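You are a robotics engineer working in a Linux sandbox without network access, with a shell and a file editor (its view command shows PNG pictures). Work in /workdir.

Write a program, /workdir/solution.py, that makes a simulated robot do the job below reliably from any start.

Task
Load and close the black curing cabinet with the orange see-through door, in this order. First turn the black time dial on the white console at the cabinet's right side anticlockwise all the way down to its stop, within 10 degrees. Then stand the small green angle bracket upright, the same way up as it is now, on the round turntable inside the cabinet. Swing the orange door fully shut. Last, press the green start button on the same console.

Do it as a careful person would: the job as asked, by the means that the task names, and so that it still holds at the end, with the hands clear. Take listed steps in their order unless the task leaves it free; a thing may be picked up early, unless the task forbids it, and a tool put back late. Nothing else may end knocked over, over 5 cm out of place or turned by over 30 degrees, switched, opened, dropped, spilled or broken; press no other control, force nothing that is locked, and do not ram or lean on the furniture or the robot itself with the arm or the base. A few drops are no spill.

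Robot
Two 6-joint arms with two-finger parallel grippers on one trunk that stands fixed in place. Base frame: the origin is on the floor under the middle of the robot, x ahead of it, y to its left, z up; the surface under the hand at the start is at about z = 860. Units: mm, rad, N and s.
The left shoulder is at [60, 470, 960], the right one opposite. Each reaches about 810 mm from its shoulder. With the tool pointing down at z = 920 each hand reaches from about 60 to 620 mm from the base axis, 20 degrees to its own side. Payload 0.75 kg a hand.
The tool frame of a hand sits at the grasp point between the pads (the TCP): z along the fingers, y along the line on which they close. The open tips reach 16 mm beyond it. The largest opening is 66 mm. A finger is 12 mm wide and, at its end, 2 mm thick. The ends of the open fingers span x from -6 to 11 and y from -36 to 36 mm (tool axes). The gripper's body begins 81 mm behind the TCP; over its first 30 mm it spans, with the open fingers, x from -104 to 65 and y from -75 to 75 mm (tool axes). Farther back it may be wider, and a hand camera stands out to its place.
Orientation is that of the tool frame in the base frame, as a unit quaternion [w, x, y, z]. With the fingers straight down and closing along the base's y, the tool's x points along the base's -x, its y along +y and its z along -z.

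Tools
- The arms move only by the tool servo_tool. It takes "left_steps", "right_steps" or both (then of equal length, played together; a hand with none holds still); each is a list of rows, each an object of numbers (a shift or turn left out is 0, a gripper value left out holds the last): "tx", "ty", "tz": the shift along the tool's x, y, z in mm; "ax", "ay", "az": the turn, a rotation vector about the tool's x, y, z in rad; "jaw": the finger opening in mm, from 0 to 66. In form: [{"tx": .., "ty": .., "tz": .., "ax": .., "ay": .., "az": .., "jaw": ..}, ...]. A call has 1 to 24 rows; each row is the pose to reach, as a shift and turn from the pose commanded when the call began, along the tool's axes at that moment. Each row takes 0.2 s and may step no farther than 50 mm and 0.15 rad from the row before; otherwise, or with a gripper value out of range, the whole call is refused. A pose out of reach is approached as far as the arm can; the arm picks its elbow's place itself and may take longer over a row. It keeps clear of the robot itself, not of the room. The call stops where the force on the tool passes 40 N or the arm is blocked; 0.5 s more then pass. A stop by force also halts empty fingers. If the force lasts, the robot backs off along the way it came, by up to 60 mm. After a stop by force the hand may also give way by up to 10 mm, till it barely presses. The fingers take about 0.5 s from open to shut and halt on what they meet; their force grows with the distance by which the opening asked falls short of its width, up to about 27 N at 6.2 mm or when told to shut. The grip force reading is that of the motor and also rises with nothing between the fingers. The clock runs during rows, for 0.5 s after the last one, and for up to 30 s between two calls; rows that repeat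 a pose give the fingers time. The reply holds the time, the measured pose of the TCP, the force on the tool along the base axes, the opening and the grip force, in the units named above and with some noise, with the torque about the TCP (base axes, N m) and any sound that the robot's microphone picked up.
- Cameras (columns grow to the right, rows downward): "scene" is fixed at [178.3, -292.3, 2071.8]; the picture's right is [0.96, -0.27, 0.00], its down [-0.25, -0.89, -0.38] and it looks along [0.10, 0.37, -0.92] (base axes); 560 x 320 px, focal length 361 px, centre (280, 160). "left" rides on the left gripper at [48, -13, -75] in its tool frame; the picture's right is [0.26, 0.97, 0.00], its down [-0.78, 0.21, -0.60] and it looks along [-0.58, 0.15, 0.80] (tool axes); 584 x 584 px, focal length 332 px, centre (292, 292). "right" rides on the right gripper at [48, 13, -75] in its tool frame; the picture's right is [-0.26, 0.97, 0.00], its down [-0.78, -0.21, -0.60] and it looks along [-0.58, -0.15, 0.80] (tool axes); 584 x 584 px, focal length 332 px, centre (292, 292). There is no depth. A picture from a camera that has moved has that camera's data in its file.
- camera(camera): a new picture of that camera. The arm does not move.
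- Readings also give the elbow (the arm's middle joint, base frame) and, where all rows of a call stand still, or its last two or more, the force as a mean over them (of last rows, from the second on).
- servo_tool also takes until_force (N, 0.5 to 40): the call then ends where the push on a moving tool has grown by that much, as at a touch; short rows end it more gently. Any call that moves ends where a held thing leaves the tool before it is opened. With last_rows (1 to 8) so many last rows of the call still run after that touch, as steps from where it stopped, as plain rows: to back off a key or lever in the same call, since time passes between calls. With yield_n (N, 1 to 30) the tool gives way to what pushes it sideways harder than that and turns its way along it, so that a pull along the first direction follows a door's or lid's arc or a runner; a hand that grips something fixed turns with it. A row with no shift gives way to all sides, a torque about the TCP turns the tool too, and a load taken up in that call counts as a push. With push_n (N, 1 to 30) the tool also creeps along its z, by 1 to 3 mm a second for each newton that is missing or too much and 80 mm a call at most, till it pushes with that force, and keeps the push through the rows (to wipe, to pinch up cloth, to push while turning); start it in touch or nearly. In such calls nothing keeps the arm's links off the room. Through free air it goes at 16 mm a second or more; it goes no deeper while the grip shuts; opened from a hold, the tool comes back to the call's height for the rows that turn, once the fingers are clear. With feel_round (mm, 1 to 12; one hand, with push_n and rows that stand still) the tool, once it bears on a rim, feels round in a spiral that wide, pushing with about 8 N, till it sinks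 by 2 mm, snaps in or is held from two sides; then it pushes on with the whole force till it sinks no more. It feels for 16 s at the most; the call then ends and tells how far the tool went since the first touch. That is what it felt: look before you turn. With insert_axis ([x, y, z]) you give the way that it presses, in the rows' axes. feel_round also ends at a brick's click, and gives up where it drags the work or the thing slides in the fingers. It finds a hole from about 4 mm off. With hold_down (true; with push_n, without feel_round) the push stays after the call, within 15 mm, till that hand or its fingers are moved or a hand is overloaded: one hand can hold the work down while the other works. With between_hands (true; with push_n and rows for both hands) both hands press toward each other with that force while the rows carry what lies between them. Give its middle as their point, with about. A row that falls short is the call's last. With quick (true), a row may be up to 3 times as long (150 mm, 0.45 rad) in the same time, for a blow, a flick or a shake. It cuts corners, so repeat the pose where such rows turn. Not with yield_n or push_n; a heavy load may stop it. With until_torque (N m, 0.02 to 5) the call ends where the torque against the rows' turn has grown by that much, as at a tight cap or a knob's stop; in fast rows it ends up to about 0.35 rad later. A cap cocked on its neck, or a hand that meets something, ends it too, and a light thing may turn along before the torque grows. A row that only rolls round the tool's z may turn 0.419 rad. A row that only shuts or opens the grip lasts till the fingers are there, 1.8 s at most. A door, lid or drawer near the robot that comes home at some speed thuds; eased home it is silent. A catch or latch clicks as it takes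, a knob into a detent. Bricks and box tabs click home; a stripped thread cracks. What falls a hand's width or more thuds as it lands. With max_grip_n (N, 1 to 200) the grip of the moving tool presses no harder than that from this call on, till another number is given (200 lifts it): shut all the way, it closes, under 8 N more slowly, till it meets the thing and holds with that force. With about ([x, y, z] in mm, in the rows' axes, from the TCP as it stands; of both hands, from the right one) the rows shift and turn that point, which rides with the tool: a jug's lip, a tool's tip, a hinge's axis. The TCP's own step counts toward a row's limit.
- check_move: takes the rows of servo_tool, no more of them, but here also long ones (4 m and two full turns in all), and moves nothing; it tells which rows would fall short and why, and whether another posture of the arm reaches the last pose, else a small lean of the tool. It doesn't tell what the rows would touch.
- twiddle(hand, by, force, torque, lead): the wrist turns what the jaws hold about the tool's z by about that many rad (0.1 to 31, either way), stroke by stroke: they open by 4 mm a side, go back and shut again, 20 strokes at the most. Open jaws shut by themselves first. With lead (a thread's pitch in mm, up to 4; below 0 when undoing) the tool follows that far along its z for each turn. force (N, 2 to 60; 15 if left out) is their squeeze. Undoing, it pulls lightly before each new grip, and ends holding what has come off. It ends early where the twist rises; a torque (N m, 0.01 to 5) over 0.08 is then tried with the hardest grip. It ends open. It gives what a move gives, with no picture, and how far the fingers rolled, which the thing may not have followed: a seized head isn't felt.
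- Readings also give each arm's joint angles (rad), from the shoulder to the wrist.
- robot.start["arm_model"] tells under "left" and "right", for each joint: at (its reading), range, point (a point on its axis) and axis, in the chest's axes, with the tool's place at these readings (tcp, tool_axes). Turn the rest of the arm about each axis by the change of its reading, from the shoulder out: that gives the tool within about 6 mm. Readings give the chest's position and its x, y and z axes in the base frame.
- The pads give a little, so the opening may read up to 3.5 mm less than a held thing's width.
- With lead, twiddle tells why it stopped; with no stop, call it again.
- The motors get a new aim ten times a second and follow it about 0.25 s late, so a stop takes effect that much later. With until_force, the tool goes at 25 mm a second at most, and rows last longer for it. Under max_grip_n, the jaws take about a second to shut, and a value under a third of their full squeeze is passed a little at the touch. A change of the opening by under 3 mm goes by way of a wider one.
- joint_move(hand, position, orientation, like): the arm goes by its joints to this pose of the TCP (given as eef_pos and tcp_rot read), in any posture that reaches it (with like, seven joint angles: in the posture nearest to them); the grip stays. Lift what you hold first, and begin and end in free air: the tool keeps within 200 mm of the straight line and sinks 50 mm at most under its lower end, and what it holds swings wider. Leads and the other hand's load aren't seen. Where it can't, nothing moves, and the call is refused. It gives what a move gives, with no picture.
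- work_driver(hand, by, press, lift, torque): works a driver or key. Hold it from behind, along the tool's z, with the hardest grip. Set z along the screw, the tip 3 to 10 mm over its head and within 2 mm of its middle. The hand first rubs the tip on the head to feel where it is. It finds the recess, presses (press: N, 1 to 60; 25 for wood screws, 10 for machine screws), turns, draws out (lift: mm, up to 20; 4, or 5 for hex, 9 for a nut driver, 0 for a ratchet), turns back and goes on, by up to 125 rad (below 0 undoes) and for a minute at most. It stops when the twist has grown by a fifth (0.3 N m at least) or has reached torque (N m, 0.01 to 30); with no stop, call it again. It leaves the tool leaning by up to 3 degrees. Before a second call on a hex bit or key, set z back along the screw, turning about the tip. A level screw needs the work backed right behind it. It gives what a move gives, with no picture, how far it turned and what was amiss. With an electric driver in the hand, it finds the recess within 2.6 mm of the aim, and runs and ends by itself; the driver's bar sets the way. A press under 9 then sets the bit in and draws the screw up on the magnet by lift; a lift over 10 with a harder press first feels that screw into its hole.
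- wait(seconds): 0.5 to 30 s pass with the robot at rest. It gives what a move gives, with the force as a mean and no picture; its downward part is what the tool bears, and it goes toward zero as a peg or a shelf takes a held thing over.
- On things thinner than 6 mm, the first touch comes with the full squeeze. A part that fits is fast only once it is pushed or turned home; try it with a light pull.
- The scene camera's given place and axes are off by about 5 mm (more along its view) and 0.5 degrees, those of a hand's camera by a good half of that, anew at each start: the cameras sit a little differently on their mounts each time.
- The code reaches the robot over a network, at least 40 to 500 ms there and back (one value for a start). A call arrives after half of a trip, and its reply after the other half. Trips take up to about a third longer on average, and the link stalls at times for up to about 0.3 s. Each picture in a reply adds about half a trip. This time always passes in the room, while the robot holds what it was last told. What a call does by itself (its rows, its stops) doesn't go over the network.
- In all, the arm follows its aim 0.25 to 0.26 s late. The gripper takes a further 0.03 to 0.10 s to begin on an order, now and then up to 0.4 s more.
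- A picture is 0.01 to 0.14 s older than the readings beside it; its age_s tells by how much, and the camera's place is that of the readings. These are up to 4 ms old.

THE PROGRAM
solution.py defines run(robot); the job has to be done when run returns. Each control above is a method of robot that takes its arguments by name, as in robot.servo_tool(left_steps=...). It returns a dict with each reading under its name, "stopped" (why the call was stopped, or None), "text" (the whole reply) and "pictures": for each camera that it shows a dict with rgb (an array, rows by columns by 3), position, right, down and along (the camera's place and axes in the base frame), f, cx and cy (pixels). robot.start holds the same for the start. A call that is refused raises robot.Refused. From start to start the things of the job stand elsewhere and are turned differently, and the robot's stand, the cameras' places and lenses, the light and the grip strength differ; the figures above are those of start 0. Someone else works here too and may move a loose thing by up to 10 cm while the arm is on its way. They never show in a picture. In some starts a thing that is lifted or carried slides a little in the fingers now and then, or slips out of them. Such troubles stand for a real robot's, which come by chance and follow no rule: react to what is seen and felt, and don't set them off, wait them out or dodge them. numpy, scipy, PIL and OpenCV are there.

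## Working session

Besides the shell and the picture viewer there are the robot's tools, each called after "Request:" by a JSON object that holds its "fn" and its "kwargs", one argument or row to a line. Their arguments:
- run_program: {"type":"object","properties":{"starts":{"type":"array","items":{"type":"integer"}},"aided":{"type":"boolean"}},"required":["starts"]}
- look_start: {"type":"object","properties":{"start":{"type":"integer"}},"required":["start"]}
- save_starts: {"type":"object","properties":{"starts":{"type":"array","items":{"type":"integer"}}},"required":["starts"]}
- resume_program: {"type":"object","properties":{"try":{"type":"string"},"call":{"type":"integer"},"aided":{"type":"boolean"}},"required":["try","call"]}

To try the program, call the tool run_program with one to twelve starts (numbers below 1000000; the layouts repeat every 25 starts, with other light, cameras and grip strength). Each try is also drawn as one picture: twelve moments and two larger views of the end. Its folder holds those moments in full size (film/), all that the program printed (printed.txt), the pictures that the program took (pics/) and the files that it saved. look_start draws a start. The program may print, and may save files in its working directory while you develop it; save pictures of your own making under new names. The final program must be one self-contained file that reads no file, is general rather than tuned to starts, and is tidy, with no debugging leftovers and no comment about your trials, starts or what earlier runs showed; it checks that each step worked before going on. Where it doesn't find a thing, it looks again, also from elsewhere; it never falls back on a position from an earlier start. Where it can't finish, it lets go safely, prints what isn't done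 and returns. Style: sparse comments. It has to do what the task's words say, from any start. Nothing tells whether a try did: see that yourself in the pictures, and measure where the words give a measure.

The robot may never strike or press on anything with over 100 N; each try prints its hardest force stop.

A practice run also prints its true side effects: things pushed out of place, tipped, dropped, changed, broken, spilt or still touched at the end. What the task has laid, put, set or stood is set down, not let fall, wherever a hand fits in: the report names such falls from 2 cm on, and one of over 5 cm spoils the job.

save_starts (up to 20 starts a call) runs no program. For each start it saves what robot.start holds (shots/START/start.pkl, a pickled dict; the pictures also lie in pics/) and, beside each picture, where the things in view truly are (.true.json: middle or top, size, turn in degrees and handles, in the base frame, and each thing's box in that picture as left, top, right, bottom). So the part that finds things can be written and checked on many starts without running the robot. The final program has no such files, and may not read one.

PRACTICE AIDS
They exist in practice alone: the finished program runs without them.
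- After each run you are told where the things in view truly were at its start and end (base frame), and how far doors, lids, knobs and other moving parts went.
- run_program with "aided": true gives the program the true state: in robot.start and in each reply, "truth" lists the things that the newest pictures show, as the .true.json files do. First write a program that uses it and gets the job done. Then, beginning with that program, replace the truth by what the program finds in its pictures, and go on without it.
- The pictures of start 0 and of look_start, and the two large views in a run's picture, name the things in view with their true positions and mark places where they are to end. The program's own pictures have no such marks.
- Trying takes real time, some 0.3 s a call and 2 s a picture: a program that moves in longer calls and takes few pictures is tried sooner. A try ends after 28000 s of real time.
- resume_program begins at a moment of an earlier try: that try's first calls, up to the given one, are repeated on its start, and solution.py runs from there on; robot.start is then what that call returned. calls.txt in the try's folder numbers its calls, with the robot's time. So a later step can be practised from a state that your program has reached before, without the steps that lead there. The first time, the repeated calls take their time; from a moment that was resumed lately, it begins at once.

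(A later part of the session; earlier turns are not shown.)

Request:
{"fn": "resume_program", "kwargs": {
  "try": "030_start702",
  "call": 115,
  "aided": true
}}

```text
start 702: the program ran to its end; ended at 184 s after 2 calls; force stops 0; side effects: none; picture: runs/031_start702/film.png
truly, at the start (base frame, mm): curing cabinet time dial middle [484.0, -310.0, 925.0], turned to 100.0 degrees (shut 0.0, open 100.0); resin bracket middle [288.0, -285.0, 878.0], turned 157.0 degrees; curing cabinet door middle [336.0, 46.0, 991.0], turned to 100.0 degrees (shut 0.0, open 105.0); curing cabinet start button middle [488.0, -377.0, 921.0], slid to -0.0 (shut 0.0, open 3.0); filament spool middle [355.0, 570.0, 885.0], turned -90.0 degrees; filament dryer lid middle [577.0, 465.0, 951.0], turned to -0.0 degrees (shut 0.0, open 92.0); curing cabinet power switch middle [486.0, -243.0, 931.0], turned to 44.0 degrees (shut 0.0, open 44.0); resin bracket middle [446.0, 300.0, 878.0], turned -88.0 degrees
truly, at the end (base frame, mm): curing cabinet time dial middle [484.0, -310.0, 925.0], turned to -0.0 degrees (shut 0.0, open 100.0); curing cabinet door middle [459.0, -94.0, 991.0], turned to -0.0 degrees (shut 0.0, open 105.0); curing cabinet start button middle [488.0, -377.0, 921.0], slid to -0.0 (shut 0.0, open 3.0); curing cabinet power switch middle [486.0, -243.0, 931.0], turned to 44.0 degrees (shut 0.0, open 44.0); resin bracket middle [446.0, 120.0, 878.0], turned -95.0 degrees; filament spool middle [355.0, 570.0, 885.0], turned -90.0 degrees; filament dryer lid middle [577.0, 465.0, 951.0], turned to -0.0 degrees (shut 0.0, open 92.0); resin bracket middle [446.0, 300.0, 878.0], turned -88.0 degrees
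truly, parts that move: curing cabinet time dial turns from 0 (shut) to 100 (open) degrees: 100 at the start, -0 to 100 on the way, -0 at the end; curing cabinet door turns from 0 (shut) to 105 (open) degrees: 100 at the start, -0 to 100 on the way, -0 at the end; curing cabinet start button slides from 0 (shut) to 3 (open) mm: -0 at the start, -0 to 2.5 on the way, -0 at the end; filament dryer lid turns from 0 (shut) to 92 (open) degrees: -0 at the start, -0 to -0 on the way, -0 at the end; curing cabinet power switch turns from 0 (shut) to 44 (open) degrees: 44 at the start, 44 to 44 on the way, 44 at the end; curing cabinet turntable turns from 0 (shut) to 360 (open) degrees: 0 at the start, -0.3 to 152.8 on the way, 152.8 at the end; vacuum chamber lid turns from 0 (shut) to 92 (open) degrees: -0 at the start, -0 to -0 on the way, -0 at the end; vacuum chamber vent dial turns from 0 (shut) to 90 (open) degrees: 90 at the start, 90 to 90 on the way, 90 at the end
{'name': 'curing cabinet time dial', 'centre': [484.0, -310.0, 925.0], 'handles': [[479.0, -310.0, 929.0]], 'moves': 'turns', 'axis': [0.74, 0.0, -0.67], 'pivot': [492.0, -310.0, 918.0], 'now': -0.0, 'shut_open': [0.0, 100.0]}
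{'name': 'resin bracket', 'centre': [593.0, -97.0, 900.0], 'size': [50.0, 36.0, 36.0], 'yaw': 63.0, 'tilt': 0, 'foot_top_z': [882.0, 918.0]}
{'name': 'curing cabinet door', 'centre': [459.0, -94.0, 991.0], 'handles': [[420.0, -178.0, 991.0]], 'moves': 'turns', 'axis': [0.0, 0.0, -1.0], 'pivot': [456.0, 28.0, 860.0], 'now': -0.0, 'shut_open': [0.0, 105.0]}
{'name': 'curing cabinet start button', 'centre': [488.0, -377.0, 921.0], 'handles': [[485.0, -377.0, 924.0]], 'moves': 'slides', 'axis': [0.74, 0.0, -0.67], 'now': -0.0, 'shut_open': [0.0, 3.0]}
{'name': 'curing cabinet power switch', 'centre': [486.0, -243.0, 931.0], 'handles': [[483.0, -243.0, 936.0]], 'moves': 'turns', 'axis': [0.0, 1.0, 0.0], 'pivot': [492.0, -243.0, 918.0], 'now': 44.0, 'shut_open': [0.0, 44.0]}
{'name': 'resin bracket', 'centre': [446.0, 120.0, 878.0], 'size': [50.0, 36.0, 36.0], 'yaw': -95.0, 'tilt': 0, 'foot_top_z': [860.0, 896.0]}
{'name': 'filament spool', 'centre': [355.0, 570.0, 885.0], 'size': [160.0, 160.0, 50.0], 'yaw': -90.0, 'tilt': 0, 'foot_top_z': [860.0, 910.0]}
{'name': 'filament dryer lid', 'centre': [577.0, 465.0, 951.0], 'handles': [[485.0, 465.0, 987.0]], 'moves': 'turns', 'axis': [0.0, 1.0, 0.0], 'pivot': [698.0, 580.0, 949.0], 'now': -0.0, 'shut_open': [0.0, 92.0]}
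{'name': 'resin bracket', 'centre': [446.0, 300.0, 878.0], 'size': [50.0, 36.0, 36.0], 'yaw': -88.0, 'tilt': 0, 'foot_top_z': [860.0, 896.0]}
```

Request:
{"fn": "resume_program", "kwargs": {
  "try": "030_start700",
  "call": 217,
  "aided": true
}}

```text
start 700: the program ran to its end; ended at 314 s after 2 calls; force stops 0; side effects: none; picture: runs/032_start700/film.png
truly, at the start (base frame, mm): curing cabinet time dial middle [534.0, 40.0, 925.0], turned to 100.0 degrees (shut 0.0, open 100.0); resin bracket middle [455.0, -194.0, 878.0], turned -143.0 degrees; curing cabinet turntable plate top [630.0, 260.0, 882.0], turned -90.0 degrees; curing cabinet door middle [386.0, 396.0, 991.0], turned to 100.0 degrees (shut 0.0, open 105.0); curing cabinet start button middle [538.0, -27.0, 921.0], slid to -0.0 (shut 0.0, open 3.0); silicone mould middle [400.0, -640.0, 879.0], turned -85.0 degrees; silicone mould middle [400.0, -530.0, 879.0], turned -90.0 degrees; vacuum chamber pump switch middle [513.0, -525.0, 925.0], turned to -0.0 degrees (shut 0.0, open 44.0); resin bracket middle [395.0, 353.0, 878.0], turned -95.0 degrees; motor mount middle [395.0, -870.0, 870.0], turned -94.0 degrees; vacuum chamber vent dial middle [555.0, -433.0, 931.0], turned to 90.0 degrees (shut 0.0, open 90.0); curing cabinet power switch middle [536.0, 107.0, 931.0], turned to 44.0 degrees (shut 0.0, open 44.0); insert press ram middle [570.0, -935.0, 1027.0], slid to 0.0 (shut 0.0, open 46.0); resin bracket middle [395.0, 533.0, 878.0], turned -88.0 degrees; motor mount middle [395.0, -960.0, 870.0], turned -88.0 degrees; curing cabinet turntable middle [630.0, 260.0, 878.0], turned to 0.0 degrees (shut 0.0, open 360.0)
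truly, at the end (base frame, mm): curing cabinet time dial middle [534.0, 40.0, 925.0], turned to -0.0 degrees (shut 0.0, open 100.0); curing cabinet door middle [509.0, 256.0, 991.0], turned to -0.0 degrees (shut 0.0, open 105.0); curing cabinet start button middle [538.0, -27.0, 921.0], slid to -0.0 (shut 0.0, open 3.0); resin bracket middle [402.0, 352.0, 878.0], turned -93.0 degrees; curing cabinet power switch middle [536.0, 107.0, 931.0], turned to 44.0 degrees (shut 0.0, open 44.0); resin bracket middle [395.0, 533.0, 878.0], turned -88.0 degrees; filament dryer start button middle [544.0, 533.0, 917.0], slid to -0.0 (shut 0.0, open 3.0); filament dryer heat dial middle [541.0, 600.0, 921.0], turned to -0.0 degrees (shut 0.0, open 100.0); print bench motor mount drawer middle [500.0, 180.0, 693.0], slid to 0.0 (shut 0.0, open 328.0); silicone mould middle [400.0, -530.0, 879.0], turned -90.0 degrees; vacuum chamber pump switch middle [513.0, -525.0, 925.0], turned to -0.0 degrees (shut 0.0, open 44.0); filament dryer power switch middle [534.0, 667.0, 920.0], turned to -0.0 degrees (shut 0.0, open 44.0); silicone mould middle [400.0, -640.0, 879.0], turned -85.0 degrees; vacuum chamber vent dial middle [555.0, -433.0, 931.0], turned to 90.0 degrees (shut 0.0, open 90.0)
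truly, parts that move: curing cabinet time dial turns from 0 (shut) to 100 (open) degrees: 100 at the start, -0 to 100 on the way, -0 at the end; curing cabinet door turns from 0 (shut) to 105 (open) degrees: 100 at the start, -0 to 100 on the way, -0 at the end; curing cabinet start button slides from 0 (shut) to 3 (open) mm: -0 at the start, -0 to 1.9 on the way, -0 at the end; vacuum chamber pump switch turns from 0 (shut) to 44 (open) degrees: -0 at the start, -0 to -0 on the way, -0 at the end; vacuum chamber vent dial turns from 0 (shut) to 90 (open) degrees: 90 at the start, 90 to 90 on the way, 90 at the end; curing cabinet power switch turns from 0 (shut) to 44 (open) degrees: 44 at the start, 44 to 44 on the way, 44 at the end; insert press ram slides from 0 (shut) to 46 (open) mm: 0 at the start, 0 to 0 on the way, 0 at the end; curing cabinet turntable turns from 0 (shut) to 360 (open) degrees: 0 at the start, 0 to 154.1 on the way, 154.1 at the end
 [542.0, 40.0, 918.0], 'now': -0.0, 'shut_open': [0.0, 100.0]}
{'name': 'resin bracket', 'centre': [632.0, 262.0, 900.0], 'size': [50.0, 36.0, 36.0], 'yaw': 62.0, 'tilt': 0, 'foot_top_z': [882.0, 918.0]}
{'name': 'curing cabinet door', 'centre': [509.0, 256.0, 991.0], 'handles': [[470.0, 172.0, 991.0]], 'moves': 'turns', 'axis': [0.0, 0.0, -1.0], 'pivot': [506.0, 378.0, 860.0], 'now': -0.0, 'shut_open': [0.0, 105.0]}
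{'name': 'curing cabinet start button', 'centre': [538.0, -27.0, 921.0], 'handles': [[535.0, -27.0, 924.0]], 'moves': 'slides', 'axis': [0.74, 0.0, -0.67], 'now': -0.0, 'shut_open': [0.0, 3.0]}
{'name': 'resin bracket', 'centre': [402.0, 352.0, 878.0], 'size': [50.0, 36.0, 36.0], 'yaw': -93.0, 'tilt': 0, 'foot_top_z': [860.0, 896.0]}
{'name': 'curing cabinet power switch', 'centre': [536.0, 107.0, 931.0], 'handles': [[533.0, 107.0, 936.0]], 'moves': 'turns', 'axis': [0.0, 1.0, 0.0], 'pivot': [542.0, 107.0, 918.0], 'now': 44.0, 'shut_open': [0.0, 44.0]}
{'name': 'resin bracket', 'centre': [395.0, 533.0, 878.0], 'size': [50.0, 36.0, 36.0], 'yaw': -88.0, 'tilt': 0, 'foot_top_z': [860.0, 896.0]}
{'name': 'filament dryer start button', 'centre': [544.0, 533.0, 917.0], 'handles': [[541.0, 533.0, 920.0]], 'moves': 'slides', 'axis': [0.62, 0.0, -0.79], 'now': -0.0, 'shut_open': [0.0, 3.0]}
{'name': 'filament dryer heat dial', 'centre': [541.0, 600.0, 921.0], 'handles': [[536.0, 600.0, 926.0]], 'moves': 'turns', 'axis': [0.62, 0.0, -0.79], 'pivot': [547.0, 600.0, 913.0], 'now': -0.0, 'shut_open': [0.0, 100.0]}
{'name': 'silicone mould', 'centre': [400.0, -530.0, 879.0], 'size': [70.0, 60.0, 38.0], 'yaw': -90.0, 'tilt': 0, 'foot_top_z': [860.0, 898.0]}
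{'name': 'vacuum chamber pump switch', 'centre': [513.0, -525.0, 925.0], 'handles': [[507.0, -525.0, 926.0]], 'moves': 'turns', 'axis': [0.0, 1.0, 0.0], 'pivot': [527.0, -525.0, 922.0], 'now': -0.0, 'shut_open': [0.0, 44.0]}
{'name': 'filament dryer power switch', 'centre': [534.0, 667.0, 920.0], 'handles': [[530.0, 667.0, 923.0]], 'moves': 'turns', 'axis': [0.0, 1.0, 0.0], 'pivot': [547.0, 667.0, 913.0], 'now': -0.0, 'shut_open': [0.0, 44.0]}
{'name': 'silicone mould', 'centre': [400.0, -640.0, 879.0], 'size': [70.0, 60.0, 38.0], 'yaw': -85.0, 'tilt': 0, 'foot_top_z': [860.0, 898.0]}
{'name': 'vacuum chamber vent dial', 'centre': [555.0, -433.0, 931.0], 'handles': [[555.0, -433.0, 937.0]], 'moves': 'turns', 'axis': [0.0, 0.0, -1.0], 'pivot': [555.0, -433.0, 920.0], 'now': 90.0, 'shut_open': [0.0, 90.0]}
```

```bash
cd /workdir && cp dev/final_027.py solution.py && echo restored && ls runs | tail -3 && ls runs/031*/pics runs/032*/pics
```

```text
restored
030_start722
031_start702
032_start700
runs/031_start702/pics:
142_right.json
142_right.png

runs/032_start700/pics:
254_left.json
254_left.png
```

```bash
cd /workdir && cmp solution.py runs/030_start700/solution.py && echo "solution.py is the version that was run" && grep -n -E "open\(|pickle|truth|import os|json" solution.py; python -m py_compile solution.py && echo compiles; rm -rf __pycache__; sed -n 15,75p runs/030_start706/calls.txt | tr '\n' ';'; echo; python - <<'E'
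import cv2,numpy as np,glob,os
ps=[p for p in sorted(glob.glob('runs/030_start700/pics/*.png')) if '000_' not in p]
ps=[p for p in ps if 70<=int(os.path.basename(p)[:3])<=225]
print(len(ps))
t=[]
for p in ps:
    im=cv2.imread(p); im=(255*(im/255.)**.75).astype(np.uint8); im=cv2.resize(im,(230,230)); cv2.putText(im,os.path.basename(p)[:-4],(4,18),0,.6,(0,255,255),2); t.append(im)
while len(t)%7: t.append(np.zeros_like(t[0]))
cv2.imwrite('/tmp/s700.png',np.vstack([np.hstack(t[i:i+7]) for i in range(0,len(t),7)]))
E
```

```text
solution.py is the version that was run
compiles
15 19.8 s camera;16 21.7 s servo_tool;17 21.8 s camera;18 24.1 s servo_tool;19 25.1 s servo_tool;20 26.3 s servo_tool;21 27.1 s servo_tool;22 27.8 s servo_tool;23 28.7 s servo_tool;24 29.7 s servo_tool;25 35.0 s servo_tool;26 36.0 s servo_tool;27 36.8 s joint_move;28 38.0 s servo_tool;29 41.3 s servo_tool;30 41.3 s camera;31 45.7 s servo_tool;32 45.7 s camera;33 47.2 s servo_tool;34 47.3 s camera;35 48.9 s servo_tool;36 49.0 s camera;37 51.7 s servo_tool;38 51.8 s camera;39 56.5 s servo_tool;40 56.5 s camera;41 58.0 s servo_tool;42 58.8 s servo_tool;43 59.6 s servo_tool;44 59.6 s camera;45 60.8 s servo_tool;46 62.2 s servo_tool;47 63.0 s servo_tool;48 64.4 s servo_tool;49 69.0 s servo_tool;50 69.1 s camera;51 71.7 s servo_tool;52 71.8 s camera;53 72.6 s servo_tool;54 74.3 s servo_tool;55 75.1 s joint_move;56 76.1 s servo_tool;57 77.3 s servo_tool;58 78.8 s servo_tool;59 79.6 s servo_tool;60 79.7 s camera;61 83.6 s servo_tool;62 83.7 s camera;63 85.2 s servo_tool;64 85.2 s camera;65 86.7 s servo_tool;66 86.8 s camera;67 89.0 s servo_tool;68 89.1 s camera;69 92.5 s servo_tool;70 97.1 s servo_tool;71 101.4 s servo_tool;72 102.2 s joint_move;73 103.6 s servo_tool;74 109.0 s servo_tool;75 112.6 s servo_tool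;
30
```

View /tmp/s700.png

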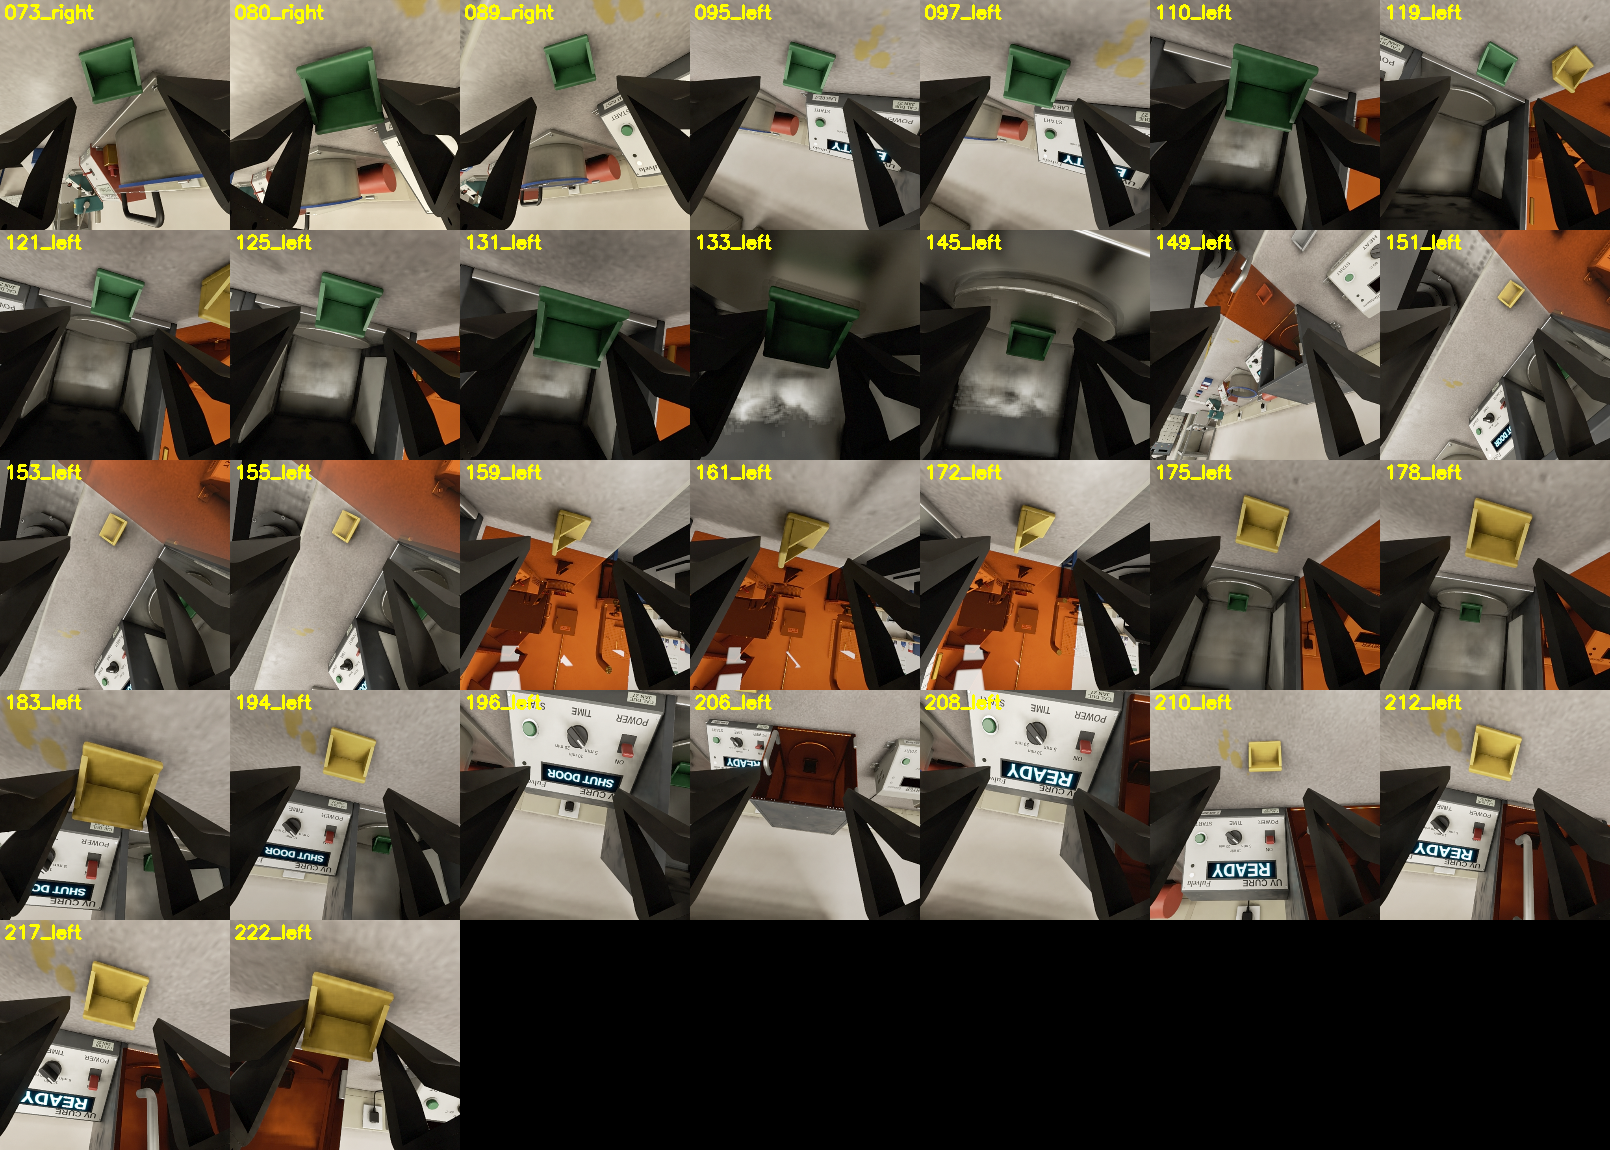

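View /workdir/runs/030_start706/film.png

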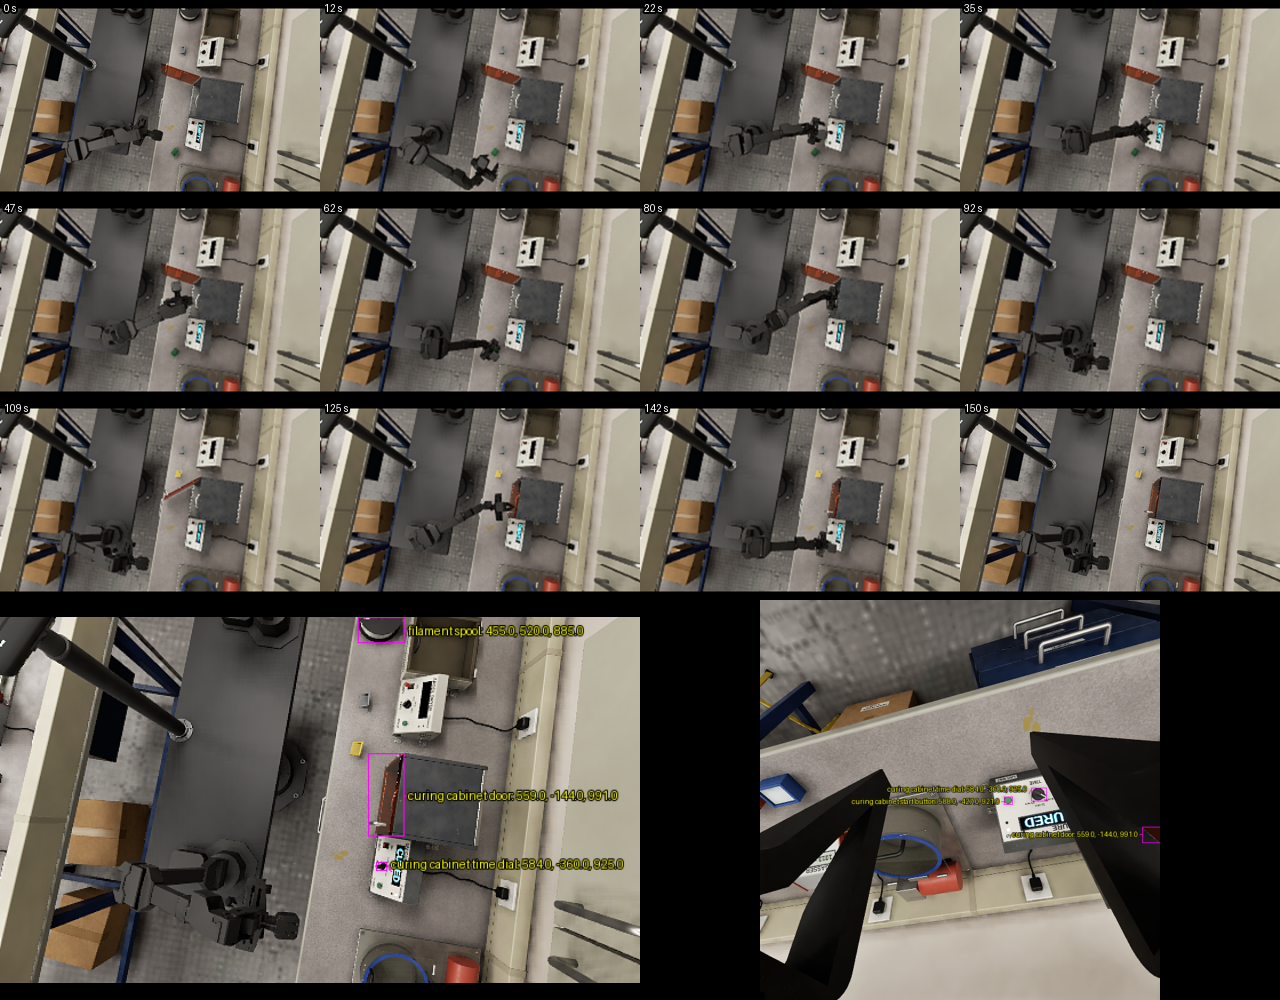

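```bash
cd /workdir && sed -n 68,98p runs/030_start706/calls.txt | tr '\n' ';'; echo; cmp solution.py dev/final_027.py && echo "final in place"
```

```text
68 89.1 s camera;69 92.5 s servo_tool;70 97.1 s servo_tool;71 101.4 s servo_tool;72 102.2 s joint_move;73 103.6 s servo_tool;74 109.0 s servo_tool;75 112.6 s servo_tool;76 112.6 s camera;77 116.8 s servo_tool;78 120.8 s servo_tool;79 125.2 s servo_tool;80 126.0 s joint_move;81 126.9 s servo_tool;82 128.3 s servo_tool;83 129.5 s servo_tool;84 134.3 s servo_tool;85 134.3 s camera;86 137.0 s servo_tool;87 137.1 s camera;88 138.0 s servo_tool;89 138.1 s camera;90 139.8 s servo_tool;91 140.8 s servo_tool;92 142.0 s servo_tool;93 142.8 s servo_tool;94 144.3 s servo_tool;95 145.2 s joint_move;96 146.6 s servo_tool;97 146.6 s camera;98 150.0 s servo_tool;
final in place
```

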